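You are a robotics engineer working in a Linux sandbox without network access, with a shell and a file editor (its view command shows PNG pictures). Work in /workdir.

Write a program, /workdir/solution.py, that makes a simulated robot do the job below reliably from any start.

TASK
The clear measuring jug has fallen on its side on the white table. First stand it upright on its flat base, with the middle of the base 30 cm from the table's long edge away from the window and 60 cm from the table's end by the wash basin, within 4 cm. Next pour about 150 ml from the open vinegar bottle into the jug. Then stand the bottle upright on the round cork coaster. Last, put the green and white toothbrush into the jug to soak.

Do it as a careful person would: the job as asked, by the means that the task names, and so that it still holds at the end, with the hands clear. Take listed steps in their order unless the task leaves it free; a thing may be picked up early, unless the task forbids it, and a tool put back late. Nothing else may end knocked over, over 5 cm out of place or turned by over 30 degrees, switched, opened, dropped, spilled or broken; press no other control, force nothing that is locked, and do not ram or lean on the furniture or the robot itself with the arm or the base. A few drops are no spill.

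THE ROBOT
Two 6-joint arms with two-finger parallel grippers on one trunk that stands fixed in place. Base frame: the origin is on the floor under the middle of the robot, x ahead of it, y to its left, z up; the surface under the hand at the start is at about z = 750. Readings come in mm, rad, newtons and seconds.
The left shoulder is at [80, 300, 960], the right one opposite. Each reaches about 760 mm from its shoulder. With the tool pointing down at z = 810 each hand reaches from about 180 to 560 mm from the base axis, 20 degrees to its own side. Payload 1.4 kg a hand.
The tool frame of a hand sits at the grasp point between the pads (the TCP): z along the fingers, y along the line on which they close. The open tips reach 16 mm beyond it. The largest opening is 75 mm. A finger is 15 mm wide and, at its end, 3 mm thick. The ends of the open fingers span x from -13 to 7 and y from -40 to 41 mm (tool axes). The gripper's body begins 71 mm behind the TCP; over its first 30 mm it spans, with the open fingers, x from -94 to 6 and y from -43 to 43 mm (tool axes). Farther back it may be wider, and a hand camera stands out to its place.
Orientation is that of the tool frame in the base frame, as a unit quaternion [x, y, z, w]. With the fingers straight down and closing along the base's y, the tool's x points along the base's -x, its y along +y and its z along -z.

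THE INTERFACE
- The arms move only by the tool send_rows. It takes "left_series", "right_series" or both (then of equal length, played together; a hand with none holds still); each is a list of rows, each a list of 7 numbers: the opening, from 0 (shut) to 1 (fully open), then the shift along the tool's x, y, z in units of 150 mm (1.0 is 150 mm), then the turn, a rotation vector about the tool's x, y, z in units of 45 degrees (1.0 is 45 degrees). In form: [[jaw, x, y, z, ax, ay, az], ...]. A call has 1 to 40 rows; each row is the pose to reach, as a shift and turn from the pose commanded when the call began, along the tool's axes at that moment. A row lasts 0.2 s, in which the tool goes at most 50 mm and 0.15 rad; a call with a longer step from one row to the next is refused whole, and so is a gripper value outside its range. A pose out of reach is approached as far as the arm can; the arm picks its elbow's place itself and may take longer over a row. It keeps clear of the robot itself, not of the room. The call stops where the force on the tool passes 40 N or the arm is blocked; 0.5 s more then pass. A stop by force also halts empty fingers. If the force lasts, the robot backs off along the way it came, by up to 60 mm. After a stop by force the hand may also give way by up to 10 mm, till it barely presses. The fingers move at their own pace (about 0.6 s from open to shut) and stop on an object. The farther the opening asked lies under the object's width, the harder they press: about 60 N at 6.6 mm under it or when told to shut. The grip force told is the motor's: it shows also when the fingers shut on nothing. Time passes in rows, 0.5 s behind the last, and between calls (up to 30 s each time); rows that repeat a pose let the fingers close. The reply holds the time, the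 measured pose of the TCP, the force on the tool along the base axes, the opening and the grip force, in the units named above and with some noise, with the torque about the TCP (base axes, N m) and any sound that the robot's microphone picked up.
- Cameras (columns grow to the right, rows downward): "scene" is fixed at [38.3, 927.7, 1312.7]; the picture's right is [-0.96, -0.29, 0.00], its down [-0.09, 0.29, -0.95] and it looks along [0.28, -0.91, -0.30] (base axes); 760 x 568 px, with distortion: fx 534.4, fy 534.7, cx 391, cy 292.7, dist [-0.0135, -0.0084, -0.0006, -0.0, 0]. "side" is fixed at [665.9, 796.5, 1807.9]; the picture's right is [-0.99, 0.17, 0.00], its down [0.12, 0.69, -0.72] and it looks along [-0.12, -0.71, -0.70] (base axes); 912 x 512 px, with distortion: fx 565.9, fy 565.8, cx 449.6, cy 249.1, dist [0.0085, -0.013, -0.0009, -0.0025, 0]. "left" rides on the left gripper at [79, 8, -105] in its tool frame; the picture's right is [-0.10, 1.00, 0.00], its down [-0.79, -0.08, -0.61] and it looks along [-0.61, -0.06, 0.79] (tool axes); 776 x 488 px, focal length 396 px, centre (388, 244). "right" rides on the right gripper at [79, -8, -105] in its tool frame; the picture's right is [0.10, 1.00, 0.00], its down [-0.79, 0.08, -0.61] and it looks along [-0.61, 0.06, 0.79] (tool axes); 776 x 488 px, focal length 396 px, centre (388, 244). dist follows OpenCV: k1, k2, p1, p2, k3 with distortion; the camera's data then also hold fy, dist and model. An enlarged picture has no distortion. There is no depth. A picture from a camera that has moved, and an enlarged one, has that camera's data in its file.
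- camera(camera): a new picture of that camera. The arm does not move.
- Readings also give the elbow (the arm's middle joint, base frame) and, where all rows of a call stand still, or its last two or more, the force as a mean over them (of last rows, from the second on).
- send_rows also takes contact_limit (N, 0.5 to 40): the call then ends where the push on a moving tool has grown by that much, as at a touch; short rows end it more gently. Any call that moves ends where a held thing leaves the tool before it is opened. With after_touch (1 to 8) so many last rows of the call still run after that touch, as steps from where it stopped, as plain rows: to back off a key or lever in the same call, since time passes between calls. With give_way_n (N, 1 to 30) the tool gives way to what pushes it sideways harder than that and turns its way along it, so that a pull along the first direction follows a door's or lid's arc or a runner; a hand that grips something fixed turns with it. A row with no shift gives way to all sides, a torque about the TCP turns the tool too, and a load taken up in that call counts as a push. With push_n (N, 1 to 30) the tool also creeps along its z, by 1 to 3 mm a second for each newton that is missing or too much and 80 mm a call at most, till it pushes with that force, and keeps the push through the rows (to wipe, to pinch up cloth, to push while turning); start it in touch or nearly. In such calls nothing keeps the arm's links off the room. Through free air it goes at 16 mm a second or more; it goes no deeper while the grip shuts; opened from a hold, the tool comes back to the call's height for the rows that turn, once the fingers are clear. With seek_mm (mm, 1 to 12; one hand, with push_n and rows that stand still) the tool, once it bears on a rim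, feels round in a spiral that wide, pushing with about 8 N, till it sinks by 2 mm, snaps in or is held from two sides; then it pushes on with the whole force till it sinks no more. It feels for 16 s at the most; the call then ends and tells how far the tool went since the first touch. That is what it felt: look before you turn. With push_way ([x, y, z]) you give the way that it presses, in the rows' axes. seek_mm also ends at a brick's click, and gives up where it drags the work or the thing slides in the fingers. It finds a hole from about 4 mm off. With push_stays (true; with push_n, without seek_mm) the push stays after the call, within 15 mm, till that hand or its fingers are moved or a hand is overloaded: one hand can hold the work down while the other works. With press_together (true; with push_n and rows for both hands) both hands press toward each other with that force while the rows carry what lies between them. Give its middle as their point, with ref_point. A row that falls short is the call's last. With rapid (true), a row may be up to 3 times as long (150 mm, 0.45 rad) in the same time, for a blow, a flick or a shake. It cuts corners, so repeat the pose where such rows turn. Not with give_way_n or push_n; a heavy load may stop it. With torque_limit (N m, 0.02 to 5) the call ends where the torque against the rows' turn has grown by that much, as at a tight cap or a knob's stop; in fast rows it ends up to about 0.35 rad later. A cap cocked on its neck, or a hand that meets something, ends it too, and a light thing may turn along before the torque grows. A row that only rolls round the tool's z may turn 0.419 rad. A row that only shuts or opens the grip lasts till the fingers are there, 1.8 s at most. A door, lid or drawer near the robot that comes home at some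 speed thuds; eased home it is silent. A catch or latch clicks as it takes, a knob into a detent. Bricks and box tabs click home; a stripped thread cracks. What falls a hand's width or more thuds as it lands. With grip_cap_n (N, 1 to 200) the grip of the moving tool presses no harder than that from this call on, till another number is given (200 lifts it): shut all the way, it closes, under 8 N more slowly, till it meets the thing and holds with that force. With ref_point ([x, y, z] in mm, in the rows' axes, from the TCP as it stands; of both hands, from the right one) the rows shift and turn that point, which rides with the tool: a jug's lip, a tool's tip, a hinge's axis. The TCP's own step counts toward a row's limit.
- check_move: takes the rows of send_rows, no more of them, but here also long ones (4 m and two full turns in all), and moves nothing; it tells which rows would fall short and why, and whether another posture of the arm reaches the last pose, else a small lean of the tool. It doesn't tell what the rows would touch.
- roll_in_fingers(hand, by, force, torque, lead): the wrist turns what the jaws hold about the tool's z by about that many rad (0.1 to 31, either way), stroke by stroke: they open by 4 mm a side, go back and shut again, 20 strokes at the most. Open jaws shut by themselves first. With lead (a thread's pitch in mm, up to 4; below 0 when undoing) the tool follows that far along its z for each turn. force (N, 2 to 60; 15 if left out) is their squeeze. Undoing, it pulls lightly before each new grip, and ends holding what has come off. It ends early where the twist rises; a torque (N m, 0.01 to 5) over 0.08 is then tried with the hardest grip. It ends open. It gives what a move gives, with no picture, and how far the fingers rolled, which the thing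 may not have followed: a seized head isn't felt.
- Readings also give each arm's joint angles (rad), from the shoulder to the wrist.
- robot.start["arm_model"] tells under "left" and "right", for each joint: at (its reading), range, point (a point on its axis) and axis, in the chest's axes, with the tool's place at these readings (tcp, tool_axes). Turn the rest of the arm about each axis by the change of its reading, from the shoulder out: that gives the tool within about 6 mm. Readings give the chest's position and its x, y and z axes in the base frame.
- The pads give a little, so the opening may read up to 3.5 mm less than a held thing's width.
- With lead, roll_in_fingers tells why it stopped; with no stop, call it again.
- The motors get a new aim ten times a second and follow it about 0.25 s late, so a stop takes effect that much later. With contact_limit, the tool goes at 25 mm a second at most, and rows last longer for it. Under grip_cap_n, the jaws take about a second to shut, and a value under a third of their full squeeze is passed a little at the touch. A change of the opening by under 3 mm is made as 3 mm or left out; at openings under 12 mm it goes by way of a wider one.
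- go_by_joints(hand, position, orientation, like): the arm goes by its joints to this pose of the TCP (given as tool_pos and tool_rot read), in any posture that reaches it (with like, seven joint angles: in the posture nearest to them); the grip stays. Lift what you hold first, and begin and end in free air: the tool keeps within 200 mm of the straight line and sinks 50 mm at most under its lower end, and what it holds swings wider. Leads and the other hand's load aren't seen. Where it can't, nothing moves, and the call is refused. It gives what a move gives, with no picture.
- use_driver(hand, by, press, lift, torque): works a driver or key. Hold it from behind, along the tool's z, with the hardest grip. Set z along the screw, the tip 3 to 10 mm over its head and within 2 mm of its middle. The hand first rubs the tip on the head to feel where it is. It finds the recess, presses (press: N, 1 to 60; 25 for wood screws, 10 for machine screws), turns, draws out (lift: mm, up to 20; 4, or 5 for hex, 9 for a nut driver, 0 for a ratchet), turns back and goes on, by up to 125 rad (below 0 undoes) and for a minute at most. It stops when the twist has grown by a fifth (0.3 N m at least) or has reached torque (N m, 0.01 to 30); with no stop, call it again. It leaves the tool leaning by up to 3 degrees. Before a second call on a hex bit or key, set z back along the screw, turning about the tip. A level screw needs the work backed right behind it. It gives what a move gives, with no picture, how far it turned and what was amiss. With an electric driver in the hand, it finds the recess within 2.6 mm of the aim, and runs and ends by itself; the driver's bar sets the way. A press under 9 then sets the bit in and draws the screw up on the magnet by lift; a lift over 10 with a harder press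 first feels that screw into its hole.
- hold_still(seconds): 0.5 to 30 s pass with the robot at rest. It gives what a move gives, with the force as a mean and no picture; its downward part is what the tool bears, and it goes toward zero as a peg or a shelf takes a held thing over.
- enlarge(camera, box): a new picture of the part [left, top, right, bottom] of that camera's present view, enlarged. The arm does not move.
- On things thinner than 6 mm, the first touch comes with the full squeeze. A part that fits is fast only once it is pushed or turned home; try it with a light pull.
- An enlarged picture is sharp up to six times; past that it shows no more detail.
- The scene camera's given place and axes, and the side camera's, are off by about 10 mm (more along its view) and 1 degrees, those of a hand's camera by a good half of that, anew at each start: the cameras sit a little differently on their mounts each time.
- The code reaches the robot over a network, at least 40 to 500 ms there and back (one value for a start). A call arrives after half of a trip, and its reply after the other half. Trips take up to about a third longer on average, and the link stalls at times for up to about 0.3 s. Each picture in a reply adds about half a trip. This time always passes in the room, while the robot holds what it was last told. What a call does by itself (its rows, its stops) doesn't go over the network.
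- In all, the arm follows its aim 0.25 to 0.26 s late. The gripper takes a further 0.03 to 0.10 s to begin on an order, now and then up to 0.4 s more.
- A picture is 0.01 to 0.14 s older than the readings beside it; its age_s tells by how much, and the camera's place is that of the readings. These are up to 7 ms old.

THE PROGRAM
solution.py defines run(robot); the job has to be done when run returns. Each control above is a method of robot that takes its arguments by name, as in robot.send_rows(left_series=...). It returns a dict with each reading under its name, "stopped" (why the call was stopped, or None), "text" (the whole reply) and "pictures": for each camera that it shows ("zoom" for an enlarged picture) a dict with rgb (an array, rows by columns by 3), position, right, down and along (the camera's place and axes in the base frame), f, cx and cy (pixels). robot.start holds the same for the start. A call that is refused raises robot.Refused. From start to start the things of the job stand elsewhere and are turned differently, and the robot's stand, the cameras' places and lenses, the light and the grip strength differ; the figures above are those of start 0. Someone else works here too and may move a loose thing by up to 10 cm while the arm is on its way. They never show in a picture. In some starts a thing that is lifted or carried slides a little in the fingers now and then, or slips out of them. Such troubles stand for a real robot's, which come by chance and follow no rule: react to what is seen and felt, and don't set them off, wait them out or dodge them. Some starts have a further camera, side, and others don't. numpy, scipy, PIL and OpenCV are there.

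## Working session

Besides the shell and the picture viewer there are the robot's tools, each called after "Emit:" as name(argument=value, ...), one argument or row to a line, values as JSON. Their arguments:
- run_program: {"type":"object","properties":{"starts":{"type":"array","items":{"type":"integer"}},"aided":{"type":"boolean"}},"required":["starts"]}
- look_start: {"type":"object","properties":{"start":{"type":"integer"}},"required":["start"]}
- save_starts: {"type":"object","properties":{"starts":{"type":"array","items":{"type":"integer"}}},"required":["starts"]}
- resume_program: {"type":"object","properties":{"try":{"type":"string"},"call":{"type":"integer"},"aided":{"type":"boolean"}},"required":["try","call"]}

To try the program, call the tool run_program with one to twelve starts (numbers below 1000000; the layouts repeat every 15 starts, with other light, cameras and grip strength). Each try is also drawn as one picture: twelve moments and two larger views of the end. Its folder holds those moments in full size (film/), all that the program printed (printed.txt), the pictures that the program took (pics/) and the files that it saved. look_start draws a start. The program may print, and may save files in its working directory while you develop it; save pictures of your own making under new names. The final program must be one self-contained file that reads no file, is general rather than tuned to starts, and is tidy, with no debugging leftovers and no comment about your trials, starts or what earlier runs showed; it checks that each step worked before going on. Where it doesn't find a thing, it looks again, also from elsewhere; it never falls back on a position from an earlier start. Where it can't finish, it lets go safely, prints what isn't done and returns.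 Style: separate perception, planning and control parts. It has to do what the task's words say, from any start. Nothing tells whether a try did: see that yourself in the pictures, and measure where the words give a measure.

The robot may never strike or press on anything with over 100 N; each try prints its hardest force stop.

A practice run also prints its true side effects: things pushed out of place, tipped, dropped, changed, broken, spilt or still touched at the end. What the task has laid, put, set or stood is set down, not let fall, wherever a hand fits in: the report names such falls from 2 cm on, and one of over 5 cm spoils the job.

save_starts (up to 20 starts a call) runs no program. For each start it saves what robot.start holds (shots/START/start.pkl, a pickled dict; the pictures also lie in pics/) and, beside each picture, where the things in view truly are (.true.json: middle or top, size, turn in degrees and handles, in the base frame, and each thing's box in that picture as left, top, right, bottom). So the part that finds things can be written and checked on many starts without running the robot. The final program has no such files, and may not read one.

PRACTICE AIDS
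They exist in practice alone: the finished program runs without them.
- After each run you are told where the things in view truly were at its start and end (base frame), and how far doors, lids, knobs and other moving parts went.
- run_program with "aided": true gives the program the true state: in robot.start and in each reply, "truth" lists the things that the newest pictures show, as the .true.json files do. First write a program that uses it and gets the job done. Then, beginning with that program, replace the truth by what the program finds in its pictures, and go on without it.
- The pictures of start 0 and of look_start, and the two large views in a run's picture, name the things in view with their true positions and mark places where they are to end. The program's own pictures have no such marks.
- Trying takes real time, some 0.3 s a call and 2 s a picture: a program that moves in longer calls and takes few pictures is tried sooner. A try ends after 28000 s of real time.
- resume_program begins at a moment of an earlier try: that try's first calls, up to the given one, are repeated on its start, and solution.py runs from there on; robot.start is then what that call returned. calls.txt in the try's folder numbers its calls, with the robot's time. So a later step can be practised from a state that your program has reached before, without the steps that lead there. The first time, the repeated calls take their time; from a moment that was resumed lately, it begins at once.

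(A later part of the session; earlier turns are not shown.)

```bash
cd /workdir && cat src/b_things.py; ls runs dev; ls runs/015*/ | head -50
```

```text
# --------------------------------------------------------------------------------------
# Perception: finding the things
# --------------------------------------------------------------------------------------

WORK_AREA = ((150.0, 760.0), (-620.0, 660.0))       # the part of the table that is searched


def curve(points):
    """The middles and directions of the pieces of a line through points (..., n, 3)."""
    return (points[..., 1:, :] + points[..., :-1, :]) / 2, np.diff(points, axis=-2)


def ring(radius, z, count):
    return curve(heading(np.linspace(0, 2 * np.pi, count + 1)) * np.reshape(radius, (-1, 1)) + [0, 0, z])


def flanks(eye, lower, upper, count):
    """The two outlines of a cone between two (radius, height), as seen from eyes (n, 3)."""
    (r0, z0), (r1, z1) = lower, upper
    at_eye = r0 + (r1 - r0) / (z1 - z0) * (eye[:, 2] - z0)
    spread = np.arccos(np.clip(at_eye / (np.hypot(eye[:, 0], eye[:, 1]) + 1e-6), -1, 1))
    radii, heights = np.linspace(r0, r1, count + 1)[:, None], np.linspace(z0, z1, count + 1)[:, None]
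    return [curve(heading(np.arctan2(eye[:, 1], eye[:, 0]) + s * spread)[:, None] * radii + heights * UP) for s in (-1, 1)]


def jug_body(eye, n):
    return [ring(Jug.RIM_RADIUS, Jug.HEIGHT, 3 * n), ring(Jug.BASE_RADIUS - 1, 2, 3 * n),
            *flanks(eye, (Jug.radius(6), 6), (Jug.radius(130), 130), 3 * n // 2)]


def jug_outline(eye, n):
    angle = np.linspace(-np.pi, np.pi, 4 * n + 1)
    rim = Jug.RIM_RADIUS + Jug.SPOUT * np.exp(-((np.abs(angle) - np.pi) / 0.31) ** 2)
    bar = np.linspace(Jug.HANDLE[-1], Jug.HANDLE[-3], n + 1)
    across = unit(np.cross(bar - eye[:, None], UP) * Jug.HANDLE_HALF) * Jug.HANDLE_HALF
    return [curve(heading(angle) * rim[:, None] + [0, 0, Jug.HEIGHT]), curve(bar + across), curve(bar - across),
            *jug_body(eye, n)[1:]]


def bottle_outline(eye, n):
    lines = [ring(Bottle.RADIUS, z, 2 * n) for z in Bottle.LABEL] + [ring(Bottle.RADIUS - 2, 2, n)]
    lines += [ring(Bottle.RING_RADIUS, Bottle.RING_Z + z, n) for z in (-2.5, 2.5)] + [ring(Bottle.LIP_RADIUS, Bottle.HEIGHT, n)]
    return lines + flanks(eye, (Bottle.RADIUS, 10), (Bottle.RADIUS, 128), 2 * n) + flanks(eye, (30.3, 145), (17.7, 180), n)


def coaster_outline(eye, n):
    return [ring(Coaster.RADIUS, Coaster.HEIGHT - 1, 6 * n)]


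def brush_outline(eye, n):
    x = np.linspace(-Brush.HALF + 4, Brush.HALF - 4, 3 * n + 1)
    line = x[:, None] * [1, 0, 0]
    across = unit(np.cross(eye[:, None] - line, [1, 0, 0])) * np.interp(x, Brush.STATIONS, Brush.RADII)[:, None]
    return [curve(line + across), curve(line - across)]


def edge_support(view, outline, poses, blur_mm=0.0, detail=10):
    """For each pose and each point of the outline, how well the picture has an edge along it there."""
    relative = inverse(view.pose) @ poses
    lines = outline(inverse(relative)[:, :3, 3], detail)
    points, ways = (np.concatenate([np.broadcast_to(line[k], (len(poses),) + line[k].shape[-2:]) for line in lines], 1)
                    .astype(np.float32) for k in (0, 1))
    relative = relative.astype(np.float32)
    points, ways = apply(relative, points), ways @ np.swapaxes(relative[:, :3, :3], 1, 2)
    u, v = (ways[..., k] * points[..., 2] - points[..., k] * ways[..., 2] for k in (0, 1))
    pixels = view.local(points)
    field = lookup(view.edges(blur_mm * view.f / max(np.median(points[:, 0, 2]), 100)), pixels)
    return (field[..., 0] * (u * u - v * v) + field[..., 1] * 2 * u * v) / (u * u + v * v + 1e-9), pixels


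def edge_score(views, outline, poses, blur_mm=0.0, detail=10):
    return sum(edge_support(view, outline, poses, blur_mm, detail)[0].mean(1) for view in views)


def evidence(views, outline, T):
    """For each point of the outline: its support summed over the views, and how many of them see it."""
    total = seen = 0.0
    for view in views:
        support, pixels = edge_support(view, outline, T[None])
        total, seen = total + support[0], seen + lookup(view.mask, pixels)[0]
    return total, seen


def agreement(views, outline, T):
    """The mean support of the outline where it is in view, and how many whole views of it that makes."""
    total, seen = evidence(views, outline, T)
    return total.mean() / (seen.mean() + 1e-6), seen.mean()


def confidence(views, outline, T):
    """High only if every line of the outline is supported, and in several views."""
    cuts = np.cumsum([points.shape[-2] for points, _ in outline(np.ones((1, 3)), 10)])[:-1]
    total, seen = (np.array([part.mean() for part in np.split(values, cuts)]) for values in evidence(views, outline, T))
    return np.exp(np.log(np.maximum(total / (seen + 1), 0.02)).mean())


def fit_outline(views, outline, start, spread, pivot, blurs=(4, 3, 2, 1.4, 1, 0.7, 0, 0), axes=np.eye(3), trust=0.004):
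    """The pose near start that fits the edges best.

    Spread is that of its turn about the pivot and of its shift, along the axes; trust is the start's weight.
    """
    rng, spread, samples = np.random.default_rng(0), np.asarray(spread, float), 120
    middle = apply(start, [pivot])[0]

    def moved(x):
        x = x * spread
        return pose(turn(x[..., :3] @ axes.T), middle + x[..., 3:] @ axes.T) @ shift(-middle) @ start

    mean, shape = np.zeros(6), np.eye(6)
    for blur_mm in np.repeat(blurs, 2):
        x = mean + rng.normal(size=(samples, 6)) @ np.linalg.cholesky(shape).T
        x[0] = mean
        score = edge_score(views, outline, moved(x), blur_mm)
        best = x[np.argsort(-score + trust * abs(score.max()) * (x ** 2).sum(1))[:samples // 8]]
        shape = 0.3 * shape + 0.7 * (best - mean).T @ (best - mean) / len(best) + 1e-5 * np.eye(6)
        mean = best.mean(0)
    return moved(mean)


def area_grid(z, step, area):
    """A level grid of points (n, m, 3) over an area, given by its bounds in x and in y."""
    return np.stack(np.meshgrid(*(np.arange(a, b, step) for a, b in area), [z], indexing="ij"), -1)[:, :, 0]


def colour_share(views, name, points):
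    """In what share of the views that see them the points have that colour; one view alone counts less."""
    total = seen = 0.0
    for view in views:
        pixels = view.project(points)
        total, seen = total + lookup(view.colour(name), pixels), seen + lookup(view.mask, pixels).astype(np.float32)
    return total / (seen + 0.3)


def peaks(score, points, count, apart):
    """Indices of the highest scores whose points lie apart."""
    score, points, found = score.ravel().copy(), points.reshape(score.size, -1), []
    while len(found) < count and np.isfinite(score.max()):
        found.append(int(score.argmax()))
        score[np.linalg.norm(points - points[found[-1]], axis=1) < apart] = -np.inf
    return found


def viewing(views, point, radius):
    """The views that show something of a ball round the point."""
    probes = point + radius * np.vstack([np.eye(3), -np.eye(3), np.zeros((1, 3))])
    return [view for view in views if view.sees(probes).sum() >= 2]


def best_fit(views, outline, starts, spread, pivot, least):
    """Fit from several starts. The best pose, if its outline is supported well enough."""
    fits = []
    for start in starts:
        useful = viewing(views, apply(start, [pivot])[0], 50)
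        if useful:
            T = fit_outline(useful, outline, start, spread, pivot)
            support, seen = agreement(useful, outline, T)
            if support > least and seen > 1.2:
                fits.append(T)
    return max(fits, key=lambda T: confidence(views, outline, T), default=None)


def find_table_corner(views):
    """Pose of the corner between the near long edge and the left end, x across the table; None if unclear."""
    def line(axis, offsets, along):
        slopes = np.radians(np.arange(-6, 6.01, 0.2))
        grid = np.stack(np.meshgrid(offsets, along, [TABLE_Z], indexing="ij"), -1)[:, :, 0][..., [axis, 1 - axis, 2]]
        total, seen = np.zeros((2,) + grid.shape[:2], np.float32)
        for view in views:
            pixels = view.project(grid)
            way = unit(view.project(grid + np.eye(3)[1 - axis]) - pixels)
            field = lookup(view.edges(1.4), pixels)
            total += field[..., 0] * (way[..., 0] ** 2 - way[..., 1] ** 2) + field[..., 1] * 2 * way.prod(-1)
            seen += lookup(view.mask, pixels)
        evidence = total / (seen + 0.7)
        rows = np.arange(len(offsets))[:, None] + slopes[:, None, None] * (along - along.mean()) / (offsets[1] - offsets[0])
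        score = lookup(evidence, np.stack(np.broadcast_arrays(np.arange(len(along)), rows), -1)).mean(-1)
        k, i = np.unravel_index(score.argmax(), score.shape)
        return offsets[i] - slopes[k] * along.mean(), slopes[k], score[k, i]

    x0, dx, front = line(0, np.arange(80, 400, 1.0), np.arange(-200, 620, 5.0))
    y0, dy, end = line(1, np.arange(380, 850, 1.0), x0 + np.arange(10, 400, 5.0))
    if min(front, end) < 0.15 or abs(dx + dy) > 0.04:
        return None
    x = (x0 + dx * y0) / (1 - dx * dy)
    return pose(about(2, -dx), [x, y0 + dy * x, TABLE_Z])


def find_coaster(views, area):
    grid = area_grid(TABLE_Z + Coaster.HEIGHT, 4.0, area)
    radius = 4.0 * np.hypot(*np.mgrid[-16:17, -16:17])
    inner, outer = (radius > Bottle.RADIUS) & (radius < Coaster.RADIUS - 3), (radius > Coaster.RADIUS + 4) & (radius < 66)
    score = cv2.filter2D(colour_share(views, "cork", grid), -1, inner / inner.sum() - 0.7 * outer / outer.sum())
    if score.max() < 0.35:
        return None
    start = shift(grid.reshape(-1, 3)[score.argmax()] - [0, 0, Coaster.HEIGHT])
    return best_fit(views, coaster_outline, [start], [0, 0, 0, 4, 4, 0], (0, 0, 0), 0.15)


def find_bottle(views, area):
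    """The standing bottle, by its blue neck ring and label and then by its outline."""
    grid = area_grid(TABLE_Z + Coaster.HEIGHT / 2, 2.0, area)
    radius = 2.0 * np.hypot(*np.mgrid[-19:20, -19:20])
    band, disc = np.abs(radius - Bottle.RING_RADIUS + 1) < 2, radius < Bottle.RADIUS + 3
    neck = cv2.filter2D(colour_share(views, "blue", grid + Bottle.RING_Z * UP), -1, band / band.sum())
    label = sum(cv2.filter2D(colour_share(views, "blue", grid + z * UP), -1, disc / disc.sum()) for z in (25, 70, 115))
    score = neck * np.minimum(label, 0.15)
    if score.max() < 0.003:
        return None
    starts = shift(grid.reshape(-1, 3)[[k for k in peaks(score, grid, 8, 25) if score.ravel()[k] > 0.1 * score.max()]])
    starts = starts[np.argsort(-edge_score(views, bottle_outline, starts, 2.0))[:2]]
    return best_fit(views, bottle_outline, starts, [0, 0, 0, 4, 4, 2], (0, 0, 120), 0.25)


def lying_jug(middle, yaw, roll=0.0):
    """Poses of the jug on its side with its mouth toward yaw; at roll 0 the handle points down."""
    R = about(2, yaw) @ about(1, np.pi / 2 - Jug.TAPER) @ about(2, roll)
    return pose(R, middle) @ shift([0, 0, -Jug.HEIGHT / 2])


def jug_candidates(views, places, poses_at, count):
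    """The most promising of the poses (places, ways, 4, 4) that poses_at gives."""
    total, seen = np.zeros((len(places), poses_at(places[:1]).shape[1])), np.zeros(len(places))
    for view in views:
        shown = view.sees(places[:, None] + circle(50, 0, 6)).mean(1)
        for part in np.array_split(np.nonzero(shown > 0.3)[0], 24):
            if len(part):
                poses = poses_at(places[part]).reshape(-1, 4, 4)
                total[part] += edge_score([view], jug_body, poses, 4.0, 4).reshape(len(part), -1)
                seen[part] += shown[part]
    score = total / (seen[:, None] + 1.5)
    best = np.argsort(-score.max(1))[:600]
    poses = poses_at(places[best]).reshape(-1, 4, 4)
    return poses[peaks(score[best], apply(poses, [[0, 0, 0], [0, 0, Jug.HEIGHT]]), count, 45)]


def find_jug(views, area):
    """The jug, lying or standing."""
    pivot, yaws = (0, 0, Jug.HEIGHT / 2), np.radians(np.arange(0, 360, 12))
    places = area_grid(TABLE_Z + Jug.radius(pivot[2]) + 2, 10.0, area).reshape(-1, 3)
    lying = jug_candidates(views, places, lambda p: lying_jug(p[:, None], yaws), 6)
    places = area_grid(TABLE_Z + pivot[2], 6.0, area).reshape(-1, 3)
    standing = jug_candidates(views, places, lambda p: shift(p[:, None] - pivot), 3)
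    fits = [best_fit(views, jug_body, lying, [0.03, 0.03, 0.08, 6, 6, 2.5], pivot, 0.25),
            best_fit(views, jug_body, standing, [0, 0, 0, 5, 5, 0], pivot, 0.25)]
    fits = [T for T in fits if T is not None]
    return turned_jug(views, max(fits, key=lambda T: confidence(views, jug_body, T))) if fits else None


def turned_jug(views, body):
    """The jug turned about its axis to where its handle and spout are seen."""
    pivot = (0, 0, Jug.HEIGHT / 2)
    views = viewing(views, apply(body, [pivot])[0], 70)
    poses = body @ pose(about(2, np.radians(np.arange(0, 360, 3))))
    poses = poses[apply(poses, Jug.HANDLE)[..., 2].min(1) > TABLE_Z - 2]
    start = poses[edge_score(views, jug_outline, poses, 1.5).argmax()]
    spread = [0, 0, 0.03, 1.5, 1.5, 0] if is_upright(body) else [0.015] * 3 + [1.5] * 3
    return fit_outline(views, jug_outline, start, spread, pivot, (1.4, 1, 0.7, 0, 0))


def find_brush(views, area):
    """The lying brush, by its green grip; the head is on the side where the outline goes on."""
    grid = area_grid(TABLE_Z + Brush.AXIS_Z, 2.0, area)
    share, offsets = colour_share(views, "green", grid), 2.0 * np.moveaxis(np.mgrid[-22:23, -22:23], 0, -1)
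    yaws, scores = np.radians(np.arange(0, 180, 7.5)), []
    for yaw in yaws:
        along, across = np.abs(np.moveaxis(offsets @ about(2, yaw)[:2, :2], -1, 0))
        inner, outer = (along < 29) & (across < 4.5), (along < 40) & (across > 10) & (across < 16)
        scores.append(cv2.filter2D(share, -1, inner / inner.sum() - 1.5 * outer / outer.sum()))
    best, yaw = np.max(scores, 0), yaws[np.argmax(scores, 0)]
    starts = [pose(about(2, yaw.ravel()[k] + flip), grid.reshape(-1, 3)[k]) @ shift([-np.mean(Brush.GREEN), 0, 0])
              for k in peaks(best, grid, 2, 60) if best.ravel()[k] > 0.35 for flip in (0, np.pi)]
    pivot = (np.mean(Brush.GREEN), 0, 0)
    T = best_fit(views, brush_outline, starts, [0, 0, 0.05, 1.5, 1.5, 1], pivot, 0.25)
    return None if T is None else slide_to_grip(views, T)


def slide_to_grip(views, T, reach=15):
    """The brush's pose, slid along its length to where its green grip is seen."""
    x = np.arange(-Brush.HALF - reach, reach + 10, 1.0)
    share = colour_share(views, "green", apply(T, x[:, None] * [1, 0, 0]))
    slides = np.arange(-reach, reach + 0.1, 0.5)
    inside = np.abs(x - slides[:, None] - np.mean(Brush.GREEN)) < np.ptp(Brush.GREEN) / 2
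    score = inside @ (share - 0.4 * share.max()) - 0.01 * np.abs(slides)
    return T @ shift([slides[score.argmax()], 0, 0])


def find_dipped_brush(views, jug):
    """The brush where it stands on the jug's floor and leans on the rim, by its green grip."""
    feet = np.vstack([circle(radius, Jug.FLOOR + 4, count) for radius, count in ((18, 12), (32, 24), (43, 36))])
    along = unit(feet[:, None] - circle(Jug.RIM_RADIUS - 8, Jug.HEIGHT, 72))
    x = np.linspace(*Brush.GREEN, 8)[:, None] - Brush.HALF
    share = colour_share(views, "green", apply(jug, feet[:, None, None] + x * along[..., None, :])).mean(-1)
    i, j = np.unravel_index(share.argmax(), share.shape)
    if share[i, j] < 0.52:
        return None
    R = tool_axes(along[i, j], np.cross(along[i, j], [1, 0, 0])) @ about(1, -np.pi / 2)
    return jug @ pose(R, feet[i]) @ shift([-Brush.HALF, 0, 0])


def find_sprayer(views, area):
    """The spray bottle, by its green nozzle, trigger and collar."""
    grid, yaws = area_grid(TABLE_Z, 4.0, area), np.radians(np.arange(0, 360, 10))
    layers = [blur(colour_share(views, "green", grid + z * UP), 1.0) for _, _, z in Sprayer.GREEN]
    cells = np.moveaxis(np.indices(grid.shape[:2]), 0, -1)
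    score = np.array([sum(lookup(layer, (cells + offset[:2] / 4.0)[..., ::-1])
                          for layer, offset in zip(layers, Sprayer.GREEN @ about(2, yaw).T)) for yaw in yaws])
    k, i, j = np.unravel_index(score.argmax(), score.shape)
    return pose(about(2, yaws[k]), grid[i, j]) if score.max() > 0.4 * len(layers) else None


dev:
ba0.py
ba1.py
ba2.py
ba3.py
cal1.py
cal2.py
ed.py
ex1.py
ex2.py
ex3.py
ex4.py
ex_base.py
fitjug.py
fitshape.py
harness.py
jugcams.pkl
kin.py
l1.py
l2.py
l3.py
l4.py
lay.py
ld.py
mont.py
o1.py
o2.py
o3.py
off.py
p1.py
p2.py
p3.py
p4.py
r1.py
r2.py
r_dry.py
r_full.py
s1.py
s2.py
s3.py
src_bak1
src_bak2
sv.py
t1.py
t2.py
t3.py
t4.py
t5.py
v1.py

runs:
002_start5
003_start2
004_start11
005_start2
006_start4
007_start0
007_start1
007_start10
007_start14
007_start3
007_start6
008_start2
009_start11
009_start2
009_start4
010_start11
011_start11
012_start11
013_start11
014_start11
015_start0
015_start1
015_start10
015_start2
runs/015_start0/:
calls.txt
cp_125.pkl
cp_139.pkl
cp_165.pkl
cp_241.pkl
cp_269.pkl
cp_272.pkl
cp_56.pkl
cp_93.pkl
film
film.png
pics
printed.txt
sends.pkl
solution.py
truth.pkl
views

runs/015_start1/:
calls.txt
cp_149.pkl
cp_185.pkl
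cp_213.pkl
cp_232.pkl
cp_293.pkl
cp_56.pkl
cp_93.pkl
film
film.png
pics
printed.txt
sends.pkl
solution.py
truth.pkl
views

runs/015_start10/:
calls.txt
cp_410.pkl
cp_56.pkl
cp_93.pkl
film
film.png
pics
printed.txt
sends.pkl
solution.py
truth.pkl
views
```

```bash
cd /workdir && cat runs/015_start0/printed.txt; echo ------; cat dev/s1.py; cat dev/off.py dev/t3.py dev/lay.py
```

```text
  found jug [ 483. -115.  800.] 15 0.41
  found bottle [295. 157. 750.] 15 0.49
  found coaster [382. 286. 750.] 15 0.38
  found sprayer [ 424. -376.  750.] 15 False
  found brush [ 290. -129.  755.] 15 0.62
== stand_jug: call 56, t 103, cpu 52, mem 400
  plans jug [np.float64(1.3), None]
  move 1.4 load 0.00
  recheck jug [0.  3.3 0. ] 0.65 0.61
  move 2.2 load 0.00
  recheck jug [ 1.2 -1.   0. ] 0.65 0.56
  move 0.9 load 0.00
  hold jug [-1.2  0.7 -0.5] [ 0.3  0.4 -1.4] 0.71 0.39 6.0
  move 1.1 load 0.12
  hold jug [-2.2  0.9 -2.9] [0.5 0.5 0.5] 0.45 1.35 6.0
  move 1.2 load 0.12
  down [ 2.7 -1.5  3.5] 1.0
  found jug [497.  44. 750.] 2 0.33
== pour: call 93, t 211, cpu 71, mem 400
  plans bottle [np.float64(0.63), np.float64(1.3)]
  move 0.5 load 0.00
  recheck bottle [-4.3  3.8  5. ] 0.4 0.71
  move 3.0 1.6 load 0.00
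  recheck bottle [ 0.8 -2.6  1.2] 0.41 0.67
  move 1.9 load 0.00
Trouble: the right arm was stopped: stopped in row 15 (right hand): the arm was blocked; the commanded pose is now the measured one
  hold bottle [-1.6 -1.5  9.5] [ 0.6 -4.6 -1.2] 0.55 0.34 64.2
Trouble: the right arm was stopped: stopped in row 13 (right hand): the arm was blocked; the commanded pose is now the measured one
  hold bottle [8.6 0.  4.8] [0.7 1.  1.1] 0.52 0.35 64.2
  found jug [497.  44. 750.] 2 0.37
  found coaster [377. 286. 750.] 2 0.3
== pour: call 125, t 288, cpu 92, mem 400
  recheck jug [ 3.6 -1.3  0. ] 0.55 0.93
  recheck jug [ 0.1 -2.8  0. ] 0.5 0.87
  hold bottle [4.9 1.  1.8] [-0.1  0.6  0.4] 0.44 0.66 64.2
  gauge 0.58 2.0 0.54 [[-257.  142.  138.]] 0.0
== put_bottle: call 139, t 329, cpu 98, mem 400
Trouble: the right arm was stopped: stopped in row 26 (right hand): the arm was blocked; the commanded pose is now the measured one
  hold bottle [ 4.1 -1.3  2.3] [1.3 0.5 0.5] 0.61 0.35 64.2
Trouble: the right arm was stopped: stopped in row 12 (right hand): the arm was blocked; the commanded pose is now the measured one
  hold bottle [ 3.6 -1.1  3. ] [0.7 1.7 0.3] 0.6 0.35 64.2
Trouble: the right arm was stopped: stopped in row 10 (right hand): the arm was blocked; the commanded pose is now the measured one
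  hold bottle [ 2.6 -1.   3.7] [0.4 2.1 0.6] 0.53 0.35 64.2
  found jug [496.  45. 750.] 2 0.42
  found coaster [380. 287. 750.] 3 0.42
== put_bottle: call 165, t 393, cpu 119, mem 400
Trouble: the right arm was stopped: stopped in row 18 (right hand): the arm was blocked; the commanded pose is now the measured one
  hold bottle [ 4.  -1.2  2.2] [1.1 0.5 0.3] 0.59 0.35 64.2
Trouble: the right arm was stopped: stopped in row 12 (right hand): the arm was blocked; the commanded pose is now the measured one
  hold bottle [ 3.4 -1.   3. ] [0.7 2.3 0.1] 0.59 0.35 64.2
Trouble: the left arm was stopped: row 21 (row 21: the arm would meet the other arm; short by 5.0 mm and 0.035 rad)
  hold bottle [ 3.4 -0.1  5.2] [ 0.9  4.6 -1.2] 0.54 0.36 64.2
Trouble: the left arm was stopped: row 3 (row 3: the arm would meet the other arm; short by 5.0 mm and 0.087 rad)
  hold bottle [-1.6  0.5  0.8] [ 0.8  1.3 -0.1] 0.51 0.36 64.2
Trouble: the left arm was stopped: row 2 (row 2: the arm would meet the other arm; short by 4.0 mm and 0.052 rad)
  hold bottle [-0.9  0.7  0.6] [ 0.4 -0.1 -0.8] 0.48 0.38 64.2
Trouble: the left arm was stopped: row 2 (row 2: the arm would meet the other arm; short by 3.0 mm and 0.052 rad)
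  hold bottle [-0.8  0.9  2. ] [-1.5  1.3 -0.8] 0.46 0.41 64.2
Trouble: the left arm was stopped: row 4 (row 4: the arm would meet the other arm; short by 8.0 mm and 0.07 rad)
  hold bottle [-0.   0.2  0.3] [ 0.   0.4 -0.4] 0.44 0.42 64.2
Trouble: the left arm was stopped: row 1 (row 1: the arm would meet the other arm; short by 4.0 mm and 0.035 rad)
  hold bottle [0.1 0.3 0.7] [-0.8  0.1 -0.5] 0.46 0.39 64.2
  found jug [496.  45. 750.] 2 0.38
  found coaster [381. 286. 750.] 2 0.35
  move 1.6 load 0.72
  hold bottle [-4.   0.1 -2.8] [-0.8 -2.6  0.3] 0.39 1.13 64.2
  move 1.5 load 0.72
  down [4.3 5.8 6.9] 2.1
  found bottle [301. 166. 750.] 2 0.41
== put_bottle: call 241, t 548, cpu 155, mem 400
  plans bottle [np.float64(0.62), np.float64(1.3)]
  move 1.9 load 0.00
  recheck bottle [-4.3 -0.4  4.3] 0.42 0.71
  move 1.6 load 0.00
  recheck bottle [0.1 0.9 1.9] 0.44 0.68
  move 0.7 load 0.00
Trouble: the right arm was stopped: stopped in row 22 (right hand): the arm was blocked; the commanded pose is now the measured one
  hold bottle [-2.2  0.9  2.7] [ 0.1  3.2 -0. ] 0.59 0.31 64.2
  found jug [497.  44. 750.] 2 0.35
  found coaster [378. 287. 750.] 2 0.37
== put_bottle: call 269, t 609, cpu 166, mem 403
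Trouble: the right arm was stopped: stopped in row 14 (right hand): the arm was blocked; the commanded pose is now the measured one
== finish: call 272, t 621, cpu 166, mem 403
Not done: the bottle is not on the coaster
Not done: the toothbrush is not in the jug
Not done: the amount of vinegar is off
The jug holds about 0 ml.
------
exec(open('/workdir/dev/t3.py').read().split("if __name__")[0])
np.set_printoptions(precision=3)
for R in sys.argv[1:]:
  S=pickle.load(open(R+'/sends.pkl','rb')); print(R)
  for i,(n,side,load,q0,c0,C,q1,out,F,M,op) in enumerate(S):
    if load>0.4:
        k=cal.kinematics[side]; T=k.forward(q1); E=inverse(k.forward(C[-1]))@T; mv=inverse(k.forward(c0))@k.forward(C[-1]); E0=inverse(k.forward(c0))@k.forward(q0)
        print(n,side[0],len(C),'L%.2f'%load,'mv %3.0f'%np.linalg.norm(mv[:3,3]),'e0 %3.0f %.2f'%(np.linalg.norm(E0[:3,3]),np.linalg.norm(turn_of(E0))),'e %3.0f %.2f'%(np.linalg.norm(E[:3,3]),np.linalg.norm(turn_of(E))),'r %3.0f z %4.0f'%(np.hypot(*(T[:3,3]-k.base)[:2]),T[2,3]),(C[-1]-q1)[1:5],'F',F,out[:18] if out else '')
import sys,json,glob,pickle,types,time; sys.path.insert(0,'/workdir/dev')
src=''.join(open(f).read() for f in sorted(glob.glob('/workdir/src/[a-e]_*.py')))
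exec(compile(src,'sol','exec'),globals())
np.set_printoptions(precision=2,suppress=True,linewidth=200)
def layout(s):
    T={}
    for f in glob.glob(f'/workdir/shots/{s}/pics/*.true.json'):
        for t in json.load(open(f))['things']: T[t['name']]=t
    return T
def true_jug(t):
    c=np.array(t['centre'],float); h=np.array(t['handles'][0],float)-c
    tilt=np.radians(t['tilt']); yaw=np.radians(t['yaw'])
    if t['tilt']<20: return pose(about(2,yaw),c-14.5*heading(yaw)-72.5*UP)
    a=heading(yaw-np.pi/2)*np.sin(tilt)+UP*np.cos(tilt); x=unit(h-a*(h@a))
    return pose(np.c_[x,np.cross(a,x),a],c-14.5*x-72.5*a)
def true_spray(t):
    b=lathe([0,130,200,235],[1,1,.35,.35],8) if 0 else None
    body=lathe([0,130,200,235],[45,45,16,16],6)*[1,.65,1]
    head=np.array(list(itertools.product(np.arange(-60,45,8),(-12,12),np.arange(200,272,8))))
    return apply(pose(about(2,np.radians(t['yaw'])),[t['centre'][0],t['centre'][1],750]),np.vstack([body+[8,0,0],head+[4,0,0]]))
def plot(x,ys,lo,hi,title='',size=(380,170),grid=10):
    im=np.full((size[1],size[0],3),255,np.uint8); X=lambda x_:(np.asarray(x_)-x[0])/(x[-1]-x[0])*(size[0]-1); Y=lambda y:(hi-np.asarray(y))/(hi-lo)*(size[1]-1)
    for g in np.arange(np.ceil(x[0]/grid)*grid,x[-1],grid): cv2.line(im,(int(X(g)),0),(int(X(g)),size[1]),(220,220,220))
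    for g in (0,0.5): cv2.line(im,(0,int(Y(g))),(size[0],int(Y(g))),(220,220,220))
    for y,c in zip(ys,[(255,0,0),(0,0,255),(0,0,0),(0,160,0)]): cv2.polylines(im,[np.int32(np.c_[X(x),Y(y)])],False,c,1,cv2.LINE_AA)
    cv2.putText(im,title,(size[0]-200,16),0,0.5,(0,0,0)); cv2.rectangle(im,(0,0),(size[0]-1,size[1]-1),0); return im
def sheet(tiles,cols,path='/workdir/view/a.png'):
    tiles=list(tiles)+[np.zeros_like(tiles[0])]*(-len(tiles)%cols); cv2.imwrite(path,np.vstack([np.hstack(tiles[i:i+cols]) for i in range(0,len(tiles),cols)]))
exec(open('/workdir/dev/off.py').read())
st=pickle.load(open('/workdir/shots/0/start.pkl','rb')); cal=make_calibration(st)
arms={s:types.SimpleNamespace(side=s,kinematics=cal.kinematics[s],q=PARKED) for s in SIDES}
def mkscene(T):
    sc=Scene(); tx,ty,_=T['white table']['top']; sc.corner=shift([tx-520,ty+740,750])
    up=lambda n,z:pose(about(2,np.radians(T[n]['yaw'])),T[n]['centre'][:2]+[z])
    sc['jug']=true_jug(T['measuring jug']); sc['bottle']=up('vinegar bottle',750); sc['coaster']=up('coaster',750); sc['brush']=up('old toothbrush',755); sc['sprayer']=up('spray bottle',750)
    return sc
def sp(sc,s,name,load=None): return Space(arms[s],arms['left' if s=='right' else 'right'],PARKED,sc.clouds(without=(name,'brush','coaster')),sc.limits(),HANDLING[name].opening,load)
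deg=lambda a:int(np.round(np.degrees(a)))
if __name__=='__main__':
  print(len(jug_grasps()),len(bottle_grasps()))
  for s in range(15):
    sc=mkscene(layout(s)); t=time.time(); out=[]
    o={a:plan_jug(sp(sc,a,'jug'),sc) for a in SIDES}; a=max(o,key=lambda a:o[a][0][0] if o[a] else -1); r,g=o[a][0]; goal=plan_set_down(sp(sc,a,'jug'),'jug',*jug_goals(sc)[:1],g,jug_goals(sc)[1])[0][1]
    out.append(f"jug {a[0]} {r:.2f} at {deg(np.arctan2(g[1,3],g[0,3]))} sl {deg(np.arccos(-g[2,2]))} yaw {deg(np.arctan2(goal[1,0],goal[0,0]))}")
    sc['jug']=goal; S=sp(sc,'left','bottle'); o=plan_bottle(S,sc,True)
    if o:
        r,g=o[0]; w=sc['bottle']@g; p=plan_pour(S,sc,g)[0]; c=plan_set_down(S,'bottle',coaster_goals(sc),g)[0]; cw=c[1]@g
        out.append(f"bot {r:.2f} h{g[2,3]:.0f} dip {deg(np.arcsin(-g[2,2]))} {'dn' if g[2,0]<0 else 'up'} az {deg(np.arctan2(w[1,2],w[0,2]))} pour {p[0]:.2f} way {deg(p[1].way)} spin {deg(p[1].spin+np.arctan2(g[1,2],g[0,2]))} z {p[1].heights[14]-145:.0f} set {c[0]:.2f} az {deg(np.arctan2(cw[1,2],cw[0,2]))}")
    else: out.append('bot none')
    sc['bottle']=coaster_goals(sc)[0]
    o={a:plan_brush(sp(sc,a,'brush'),sc) for a in SIDES}
    out.append('brush '+' '.join(f"{a[0]} {o[a][0][0]:.2f} {deg(np.arcsin(o[a][0][1][0,2]))}" for a in o if o[a]))
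    print(s,' | '.join(out),round(time.time()-t))
exec(open('/workdir/dev/off.py').read())
for s in range(15):
    T=layout(s); tx,ty,_=T['white table']['top']
    f=lambda n:"%4.0f %4.0f"%tuple(T[n]['centre'][:2]) if n in T else '   -    -'
    print("%2d goal %4.0f %4.0f"%(s,tx-220,ty+140),'| jug',f('measuring jug'),'%4.0f'%T['measuring jug']['yaw'],'| bot',f('vinegar bottle'),'| coa',f('coaster'),'| br',f('old toothbrush'),'%4.0f'%T['old toothbrush']['yaw'],'| spr',f('spray bottle'),'| lid',f('lid'))
print(list(T))
```

```bash
cd /workdir && cat runs/015_start1/printed.txt; echo ------; cat runs/015_start10/printed.txt;  echo ------; cat runs/015_start2/printed.txt
```

```text
  found jug [ 540. -157.  798.] 15 0.47
  found bottle [408. 129. 750.] 15 0.35
  found coaster [456. 317. 750.] 15 0.41
  found sprayer [ 608. -420.  750.] 15 False
== stand_jug: call 56, t 98, cpu 48, mem 400
  plans jug [np.float64(1.3), None]
  move 1.8 load 0.00
  recheck jug [-0.7  0.6  0. ] 0.58 0.62
  move 2.8 load 0.00
  recheck jug [-1.3 -1.4  0. ] 0.5 0.57
  move 2.1 1.8 load 0.00
  hold jug [0.3 1.3 2.5] [1.2 1.2 0.2] 0.57 0.41 5.2
  move 2.1 load 0.12
  hold jug [-3.9  0.  -1.2] [0.4 0.6 2.4] 0.54 1.36 5.2
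  move 1.2 load 0.12
  down [ 2.3 -2.3  1. ] 0.7
  found jug [555.   2. 750.] 2 0.39
== pour: call 93, t 205, cpu 70, mem 400
  plans bottle [np.float64(1.18), np.float64(0.71)]
  move 1.1 load 0.00
  recheck bottle [-1.4 -5.6 -0.4] 0.5 0.7
  move 2.2 load 0.00
  recheck bottle [-0.1  0.8  1.6] 0.5 0.56
  move 2.4 1.8 load 0.00
  hold bottle [-1.6  3.1  9.7] [ 0.3 -1.4  0.6] 0.64 0.29 64.0
  recheck jug [ 5.1 -6.7  0. ] 0.16 0.98
Trouble: the jug is no longer where it was
  hold bottle [0.2 1.3 8.9] [ 0.3 -3.   2.1] 0.62 0.3 64.0
  found jug [519. -66. 750.] 2 0.36
  move 1.5 load 0.73
  hold bottle [-0.3 -0.8 -1. ] [ 0.3 -1.5 -0.9] 0.52 0.92 64.0
  move 1.6 load 0.74
  down [ 3.8 -0.9  0.6] 1.0
  found bottle [416. 135. 750.] 2 0.4
== stand_jug: call 149, t 340, cpu 98, mem 400
  plans jug [np.float64(1.3), np.float64(1.3)]
  move 0.7 load 0.00
  recheck jug [ 0.7 -2.1  0. ] 0.57 0.62
  move 2.4 load 0.00
  recheck jug [ 1.3 -6.   0. ] 0.59 0.6
  move 1.3 load 0.00
  hold jug [-4.4 -0.4  3.8] [-1.3 -0.5 -1.6] 0.55 0.48 5.9
  move 3.4 load 0.12
  hold jug [ 7.   1.3 -7.1] [ 0.8 -0.4  0.1] 0.54 1.37 5.9
  move 2.1 load 0.12
  down [ 2.5 -2.2  1.2] 0.5
  found jug [555.   5. 750.] 2 0.31
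== pour: call 185, t 415, cpu 119, mem 400
  plans bottle [np.float64(1.3), np.float64(0.69)]
  move 0.4 load 0.00
  recheck bottle [ 8.8 -2.2  0.5] 0.53 0.71
  move 2.9 load 0.00
  recheck bottle [2.1 0.4 3.2] 0.56 0.58
  move 2.3 2.4 1.8 load 0.00
  hold bottle [-1.2  1.   6.4] [-1.  -2.6 -0.1] 0.63 0.26 61.9
  recheck jug [3.6 1.1 0. ] 0.67 0.95
  recheck jug [-1.   0.4  0. ] 0.67 0.91
  hold bottle [-2.7 -0.7 -1.2] [ 0.6  9.3 -1.5] 0.26 0.58 61.9
  hold bottle [-20.5  -5.5   1.1] [  5.8  11.6 -10.8] 0.36 0.61 61.9
  gauge 0.53 1.5 0.47 [[-114. -274.  135.]] 0.0
== put_bottle: call 213, t 491, cpu 132, mem 400
Trouble: the left arm finds no free way
  hold bottle [9.2 0.5 9.6] [-0.3  6.6  5.6] 0.39 0.41 61.9
  found jug [555.   5. 750.] 2 0.35
  found coaster [453. 317. 750.] 2 0.4
== put_bottle: call 232, t 523, cpu 140, mem 403
Trouble: the left arm finds no free way
  hold bottle [-0.7  0.5  0. ] [0.3 1.4 0.6] 0.37 0.45 61.9
  found jug [555.   5. 750.] 2 0.35
  found coaster [454. 317. 750.] 2 0.44
Trouble: the left arm finds no free way
  hold bottle [ 4.1 -0.   7.1] [ 0.6  8.3 -0.5] 0.27 0.64 61.9
  hold bottle [ 9.1 10.  15.6] [-0.2  2.4  4.2] 0.34 0.62 61.9
  found jug [556.   5. 750.] 2 0.34
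  found coaster [454. 317. 750.] 2 0.42
Trouble: the left arm finds no free way
  hold bottle [-0.8  0.3  0.2] [0.9 0.3 0.2] 0.34 0.62 61.9
  found jug [555.   5. 750.] 2 0.36
  found coaster [453. 317. 750.] 2 0.42
Trouble: the left arm finds no free way
== finish: call 293, t 680, cpu 181, mem 425
Not done: the bottle is not on the coaster
Not done: the toothbrush is not in the jug
Not done: the amount of vinegar is off
The jug holds about 0 ml.
------
  found jug [490. -62. 798.] 15 0.29
  found bottle [384. 246. 750.] 15 0.33
  found coaster [257. 472. 750.] 15 0.53
  found sprayer [ 408. -320.  750.] 15 False
  found brush [263. -58. 755.] 15 0.64
== stand_jug: call 56, t 103, cpu 53, mem 400
  plans jug [np.float64(1.3), None]
  move 1.5 load 0.00
  recheck jug [0.7 0.8 0. ] 0.44 0.62
  move 3.2 1.9 load 0.00
  recheck jug [-0.8  0.5  0. ] 0.47 0.59
  move 0.9 load 0.00
  hold jug [-1.7  0.   0.1] [-0.8 -1.1 -0.3] 0.56 0.48 4.9
  move 1.6 load 0.12
  hold jug [-3.9  0.8 -2.4] [ 0.8 -0.   0.7] 0.39 1.44 4.9
  move 1.4 load 0.12
  down [ 0.4 -1.9  0. ] 0.6
  found jug [502.  95. 750.] 2 0.26
== pour: call 93, t 214, cpu 74, mem 400
  plans bottle [np.float64(0.62), None]
  move 0.9 load 0.00
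  recheck bottle [-3.  -2.1 -1.3] 0.68 0.74
  move 1.2 load 0.00
  recheck bottle [ 0.5  1.1 -1.1] 0.68 0.76
  move 0.8 load 0.00
  hold bottle [ 0.7 -0.7  3.1] [ 0.3  2.5 -0.1] 0.67 0.75 63.8
Trouble: there is no place from which to watch the pour
  hold bottle [ 0.7  0.5 -1. ] [-0.3  0.6  0.5] 0.77 0.75 63.8
  found jug [501.  92. 750.] 2 0.36
Trouble: the coaster is nowhere to be seen
  hold bottle [-1.  -0.5  0.9] [0.7 1.1 0. ] 0.77 0.75 63.8
  found jug [501.  92. 750.] 2 0.36
Trouble: the coaster is nowhere to be seen
  hold bottle [-1.   0.   0.2] [ 0.5 -0.4 -0.4] 0.78 0.76 63.8
  found jug [501.  92. 750.] 2 0.36
Trouble: the coaster is nowhere to be seen
  hold bottle [ 0.  -0.3  0.4] [ 0.3  0.3 -0. ] 0.78 0.76 63.8
  found jug [501.  91. 750.] 2 0.35
Trouble: the coaster is nowhere to be seen
  hold bottle [-0.4 -0.   0.2] [-0.2 -0.1  0. ] 0.76 0.76 63.8
  found jug [501.  91. 750.] 2 0.35
Trouble: the coaster is nowhere to be seen
== finish: call 410, t 1090, cpu 366, mem 465
  move 2.9 load 0.63
  hold bottle [-5.5  0.8  3.8] [-0.4 -0.7 -0.6] 0.67 0.74 63.3
  move 1.9 load 0.75
  down [-0.5  0.6 -2.4] 0.2
Not done: the vinegar is not poured
Not done: the bottle is not on the coaster
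Not done: the toothbrush is not in the jug
The jug holds about 0 ml.
------
  found jug [ 484. -105.  801.] 15 0.31
  found bottle [517. 195. 751.] 15 0.48
  found coaster [468. 495. 750.] 15 0.46
  found sprayer [ 510. -316.  750.] 15 False
  found brush [ 282. -210.  755.] 15 0.66
== stand_jug: call 56, t 109, cpu 54, mem 399
  plans jug [np.float64(1.3), None]
  move 1.1 load 0.00
  recheck jug [-0.9  1.7  0. ] 0.49 0.65
  move 2.5 load 0.00
  recheck jug [-0.   0.7  0. ] 0.52 0.62
  move 3.1 2.0 load 0.00
  hold jug [-0.3  1.4 -0.4] [ 0.2  0.5 -0.1] 0.5 0.41 5.7
  move 4.1 load 0.12
  hold jug [-0.9  0.   6. ] [ 0.4 -5.8  1. ] 0.45 1.42 4.4
  move 2.6 load 0.12
  down [ 1.6 -3.1  0.2] 0.4
  found jug [487.  52. 750.] 2 0.37
== pour: call 94, t 222, cpu 73, mem 399
  plans bottle [np.float64(1.3), None]
  move 1.7 load 0.00
  recheck bottle [-4.6 -2.4 -1.1] 0.56 0.72
  move 2.1 load 0.00
  recheck bottle [-0.4  0.2 -1.5] 0.57 0.71
  move 2.0 load 0.00
  hold bottle [ 4.7 -0.5  4. ] [ 0.7  0.8 -0.5] 0.62 0.36 64.7
  recheck jug [1.5 0.6 0. ] 0.45 0.94
  recheck jug [0.9 2.2 0. ] 0.44 0.92
  hold bottle [-3.9  0.9 -2.5] [-1.2 -0.5  0.1] 0.53 0.36 64.7
  gauge 0.49 1.75 0.39 [[-263. -115.  143.]] 0.0
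== put_bottle: call 120, t 289, cpu 83, mem 399
  move 4.5 load 0.67
  hold bottle [-1.3 -2.1  4.4] [-0.8 -1.2 -0.5] 0.45 1.14 64.5
  recheck coaster [-1.6 -1.5  0. ] 0.57 1.0
  move 0.8 load 0.70
  down [1.2 1.2 0.7] 0.7
  found bottle [469. 499. 755.] 2 0.33
  found brush [ 281. -208.  755.] 2 0.51
== soak_brush: call 154, t 379, cpu 97, mem 399
  plans brush [np.float64(0.83), np.float64(1.25)]
  move 0.4 load 0.00
  recheck brush [-1.   0.4  0. ] 0.84 0.47
  move 2.2 load 0.00
  recheck brush [-0.  -1.2  0. ] 0.75 0.47
  move 2.0 load 0.00
  hold brush [ 1.2 -0.5  2.7] [ 0.1  3.5 -0.2] 0.93 0.37 13.0
  hold brush [-0.3  1.  -4.3] [-0.9 -2.9 -1.1] 0.65 1.3 12.8
  recheck jug [-4.1 -2.3  0. ] 0.66 1.0
  move 3.8 1.9 load 0.00
  move 3.8 1.9 load 0.00
  found jug [487.  52. 750.] 2 0.38
  found brush [488.  63. 835.] 2 0.17
  found jug [487.  52. 750.] 2 0.38
  found bottle [469. 498. 754.] 2 0.29
  found coaster [466. 493. 750.] 2 0.23
  found brush [488.  63. 835.] 2 0.17
== finish: call 199, t 487, cpu 126, mem 399
Not done: the amount of vinegar is off
The jug holds about 0 ml.
```

```bash
cd /workdir && python3 dev/s1.py runs/015_start0 runs/015_start1 runs/015_start2 | cut -c1-170; python3 dev/lay.py
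```

```text
runs/015_start0
106 r 15 L0.64 mv  64 e0   3 0.01 e  58 0.18 r 525 z  879 [-0.03  -0.028 -0.125 -0.008] F [0.5, 1.0, -7.6] stopped in row 15 
110 r 13 L0.64 mv 127 e0  54 0.17 e 133 0.42 r 498 z  930 [-0.077 -0.061 -0.283 -0.004] F [-0.2, -1.2, -4.8] stopped in row 13 
113 r 10 L0.64 mv  69 e0  55 0.17 e  61 0.19 r 498 z  991 [-0.046 -0.029 -0.115 -0.011] F [2.2, 3.6, -5.5] 
127 r 24 L0.64 mv 361 e0  61 0.19 e  47 0.16 r 560 z 1032 [-0.034 -0.035 -0.081 -0.061] F [-4.4, -0.2, -8.0] 
132 r 21 L0.72 mv 108 e0  47 0.16 e  60 0.18 r 572 z  920 [-0.045 -0.031 -0.091 -0.002] F [1.7, 0.8, -5.9] 
135 r 21 L0.66 mv  17 e0  60 0.18 e  68 0.19 r 570 z  909 [-0.053 -0.036 -0.092  0.038] F [10.3, 5.4, -7.6] 
139 r 26 L0.78 mv 125 e0  68 0.19 e  50 0.16 r 564 z 1044 [-0.044 -0.034 -0.069 -0.062] F [8.2, 1.3, -3.8] 
142 r 26 L0.71 mv 425 e0  50 0.16 e 130 0.37 r 659 z  889 [-0.072 -0.054 -0.245  0.002] F [-2.0, -4.3, -6.8] stopped in row 26 
146 r 12 L0.71 mv 122 e0  73 0.20 e 140 0.39 r 640 z  944 [-0.094 -0.058 -0.24  -0.007] F [3.3, 4.8, -5.7] stopped in row 12 
150 r 10 L0.71 mv  63 e0  69 0.19 e 117 0.33 r 601 z  955 [-0.088 -0.056 -0.191 -0.011] F [-4.9, -6.9, -8.6] stopped in row 10 
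153 r 9 L0.71 mv  45 e0  58 0.17 e  53 0.15 r 604 z 1004 [-0.036 -0.035 -0.08  -0.012] F [-2.2, -4.3, -7.2] 
168 r 18 L0.71 mv  85 e0  53 0.15 e 130 0.37 r 663 z  889 [-0.073 -0.053 -0.242 -0.011] F [4.5, 5.7, -7.0] stopped in row 18 
172 r 12 L0.71 mv 122 e0  74 0.20 e 141 0.39 r 642 z  944 [-0.089 -0.069 -0.234 -0.009] F [3.1, 4.5, -5.9] stopped in row 12 
175 r 10 L0.71 mv  63 e0  70 0.19 e  68 0.19 r 621 z 1001 [-0.049 -0.039 -0.098 -0.009] F [-5.6, -8.1, -9.1] 
218 r 22 L0.71 mv 139 e0  67 0.18 e  58 0.20 r 515 z  924 [-0.041 -0.03  -0.128 -0.025] F [0.1, 2.3, -5.3] 
219 r 7 L0.71 mv  16 e0  58 0.20 e  54 0.18 r 516 z  913 [-0.035 -0.029 -0.121 -0.023] F [-0.3, 0.9, -6.1] 
226 r 9 L0.72 mv  32 e0  54 0.18 e  53 0.18 r 518 z  883 [-0.034 -0.028 -0.117 -0.016] F [0.8, -0.9, -5.7] 
227 r 11 L0.72 mv  15 e0  53 0.18 e  42 0.14 r 520 z  879 [-0.026 -0.027 -0.087 -0.02 ] F [0.3, -0.4, -3.6] 
252 r 15 L0.64 mv  66 e0   4 0.01 e  59 0.19 r 535 z  878 [-0.032 -0.027 -0.127 -0.005] F [1.5, 2.5, -6.0] 
254 r 22 L0.64 mv 178 e0  59 0.19 e 134 0.41 r 511 z  983 [-0.076 -0.073 -0.262 -0.008] F [2.2, 2.2, -4.6] stopped in row 22 
257 r 7 L0.64 mv  18 e0  55 0.17 e  62 0.19 r 511 z  993 [-0.044 -0.031 -0.114 -0.007] F [2.2, 2.1, -5.9] 
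272 r 14 L0.64 mv 172 e0  62 0.19 e 119 0.34 r 662 z  887 [-0.064 -0.049 -0.226 -0.013] F [-1.5, -1.8, -4.9] stopped in row 14 
273 r 9 L0.64 mv   9 e0  66 0.18 e  57 0.16 r 666 z  887 [-0.032 -0.021 -0.108 -0.005] F [2.5, 5.1, -5.6] 
runs/015_start1
104 l 13 L0.64 mv  26 e0   5 0.01 e  29 0.12 r 387 z  863 [-0.019 -0.02  -0.081 -0.048] F [0.4, -1.1, -5.6] 
105 l 25 L0.64 mv 173 e0  29 0.12 e  37 0.15 r 385 z 1026 [-0.033 -0.03  -0.08  -0.046] F [-3.6, 0.0, -7.9] 
108 l 15 L0.72 mv 189 e0  38 0.15 e  50 0.17 r 556 z 1036 [-0.041 -0.03  -0.092 -0.029] F [-6.4, -0.4, -6.2] 
126 l 18 L0.69 mv 229 e0  50 0.17 e  35 0.15 r 386 z  910 [-0.028 -0.022 -0.096 -0.055] F [0.0, 0.4, -7.8] 
127 l 8 L0.69 mv  17 e0  35 0.15 e  32 0.14 r 387 z  898 [-0.02  -0.017 -0.103 -0.042] F [-0.5, 0.5, -5.0] 
134 l 9 L0.73 mv  26 e0  32 0.14 e  33 0.15 r 389 z  871 [-0.022 -0.023 -0.091 -0.043] F [0.5, 1.2, -6.8] 
135 l 11 L0.74 mv  11 e0  33 0.15 e  29 0.13 r 392 z  863 [-0.018 -0.021 -0.078 -0.051] F [-0.7, 0.2, -3.4] 
197 l 14 L0.64 mv  43 e0   3 0.00 e  38 0.14 r 409 z  861 [-0.024 -0.022 -0.095  0.027] F [-1.0, 0.6, -7.3] 
198 l 26 L0.64 mv 176 e0  38 0.14 e  46 0.17 r 408 z 1026 [-0.033 -0.032 -0.101  0.034] F [0.9, 0.1, -6.4] 
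201 l 27 L0.72 mv 152 e0  46 0.17 e  48 0.17 r 555 z 1037 [-0.034 -0.031 -0.095 -0.048] F [-2.8, -0.6, -5.4] 
206 l 21 L0.70 mv 120 e0  48 0.17 e  54 0.17 r 567 z  920 [-0.034 -0.031 -0.089  0.008] F [-4.0, 1.1, -7.1] 
209 l 23 L0.64 mv  45 e0  54 0.17 e  71 0.21 r 566 z  901 [-0.05  -0.029 -0.117  0.026] F [0.8, 0.7, -6.8] 
213 l 27 L0.80 mv 111 e0  71 0.21 e  58 0.20 r 560 z 1014 [-0.043 -0.029 -0.123 -0.018] F [4.3, 0.2, -6.3] 
294 l 31 L0.76 mv 148 e0  59 0.21 e  49 0.19 r 561 z  876 [-0.032 -0.025 -0.119 -0.014] F [0.8, 0.4, -5.1] 
runs/015_start2
104 l 13 L0.64 mv  42 e0   4 0.00 e  37 0.14 r 478 z  869 [-0.028 -0.024 -0.08  -0.045] F [3.3, 0.3, -6.4] 
105 l 22 L0.64 mv 174 e0  37 0.14 e  45 0.16 r 475 z 1033 [-0.037 -0.033 -0.086 -0.047] F [7.9, 0.7, -3.7] 
108 l 7 L0.72 mv  23 e0  46 0.16 e  45 0.16 r 490 z 1045 [-0.032 -0.035 -0.086 -0.039] F [2.1, 2.0, -6.2] 
113 l 20 L0.73 mv 110 e0  45 0.16 e  53 0.17 r 500 z  934 [-0.035 -0.025 -0.102  0.005] F [3.6, -0.5, -6.1] 
116 l 20 L0.64 mv  29 e0  53 0.17 e  53 0.16 r 495 z  917 [-0.032 -0.031 -0.095  0.043] F [1.0, -0.4, -7.0] 
120 l 26 L0.77 mv 119 e0  53 0.16 e  47 0.16 r 493 z 1033 [-0.041 -0.033 -0.079 -0.058] F [2.3, -0.5, -7.0] 
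122 l 22 L0.73 mv 357 e0  47 0.16 e  47 0.17 r 469 z  929 [-0.034 -0.023 -0.112 -0.027] F [-0.1, 0.1, -6.7] 
123 l 7 L0.73 mv  16 e0  47 0.17 e  44 0.16 r 470 z  916 [-0.03  -0.024 -0.106 -0.034] F [2.1, 0.8, -7.6] 
130 l 9 L0.67 mv  33 e0  45 0.17 e  43 0.16 r 464 z  886 [-0.028 -0.026 -0.097 -0.046] F [1.1, 0.6, -5.9] 
131 l 11 L0.70 mv  14 e0  43 0.16 e  38 0.14 r 464 z  877 [-0.023 -0.026 -0.088 -0.034] F [-0.3, -0.8, -5.3] 
 0 goal  500   50 | jug  423 -133  -81 | bot  300  162 | coa  383  290 | br  299 -124   55 | spr  435 -370 | lid  250  270
 1 goal  550    0 | jug  466 -180  -88 | bot  405  126 | coa  455  314 | br  394 -237  -99 | spr  600 -420 | lid  414  220
 2 goal  500   50 | jug  423 -133  -81 | bot  527  193 | coa  482  493 | br  288 -209  -63 | spr  515 -317 | lid  330  323
 3 goal  450   50 | jug  375 -128  -82 | bot  310  162 | coa  460  278 | br  382 -175    6 | spr  465 -321 | lid  280  319
 4 goal  500  100 | jug  423  -83  -81 | bot  446  303 | coa  535  468 | br  269 -183   80 | spr  515 -246 | lid  330  394
 5 goal  550    0 | jug  473 -183  -81 | bot  382  142 | coa  441  279 | br  364 -400  114 | spr  485 -420 | lid  299  220
 6 goal  450   50 | jug  371 -126  -90 | bot  376  342 | coa  494  325 | br  317 -120  142 | spr  465 -321 | lid  280  319
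 7 goal  550 -100 | jug  473 -283  -81 | bot  345   30 | coa  471  245 | br  299 -281   60 | spr  492 -520 | lid  306  120
 8 goal  500  -50 | jug  411 -191  -98 | bot  337  113 | coa  455  444 | br  397 -234  -11 | spr  515 -380 | lid  330  260
 9 goal  550  100 | jug  473  -83  -81 | bot  464  246 | coa  350  503 | br  310  -90   97 | spr  478 -320 | lid  292  320
10 goal  500  100 | jug  423  -83  -81 | bot  384  249 | coa  254  475 | br  266  -56   43 | spr  410 -320 | lid  225  320
11 goal  550  100 | jug  473  -83  -81 | bot  609  269 | coa  554  427 | br  428 -261  -98 | spr  646 -320 | lid  461  320
12 goal  500    0 | jug  423 -183  -81 | bot  547  166 | coa  541  314 | br  263 -388   79 | spr  549 -420 | lid  364  220
13 goal  550    0 | jug  471 -181  -89 | bot  345  112 | coa  389  331 | br  417 -303  -28 | spr  527 -420 | lid  342  220
14 goal  500   50 | jug  423 -133  -81 | bot  467  200 | coa  432  462 | br  304    5 -125 | spr  515 -235 | lid  330  404
['measuring jug', 'white table', 'vinegar bottle', 'coaster', 'old toothbrush', 'spray bottle', 'spray bottle trigger', 'lid', 'dry dropping', 'blue cold water paddle', 'bar of soap', 'red hot water paddle', 'drip tray grille', 'drip tray', 'dispenser plug']
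```

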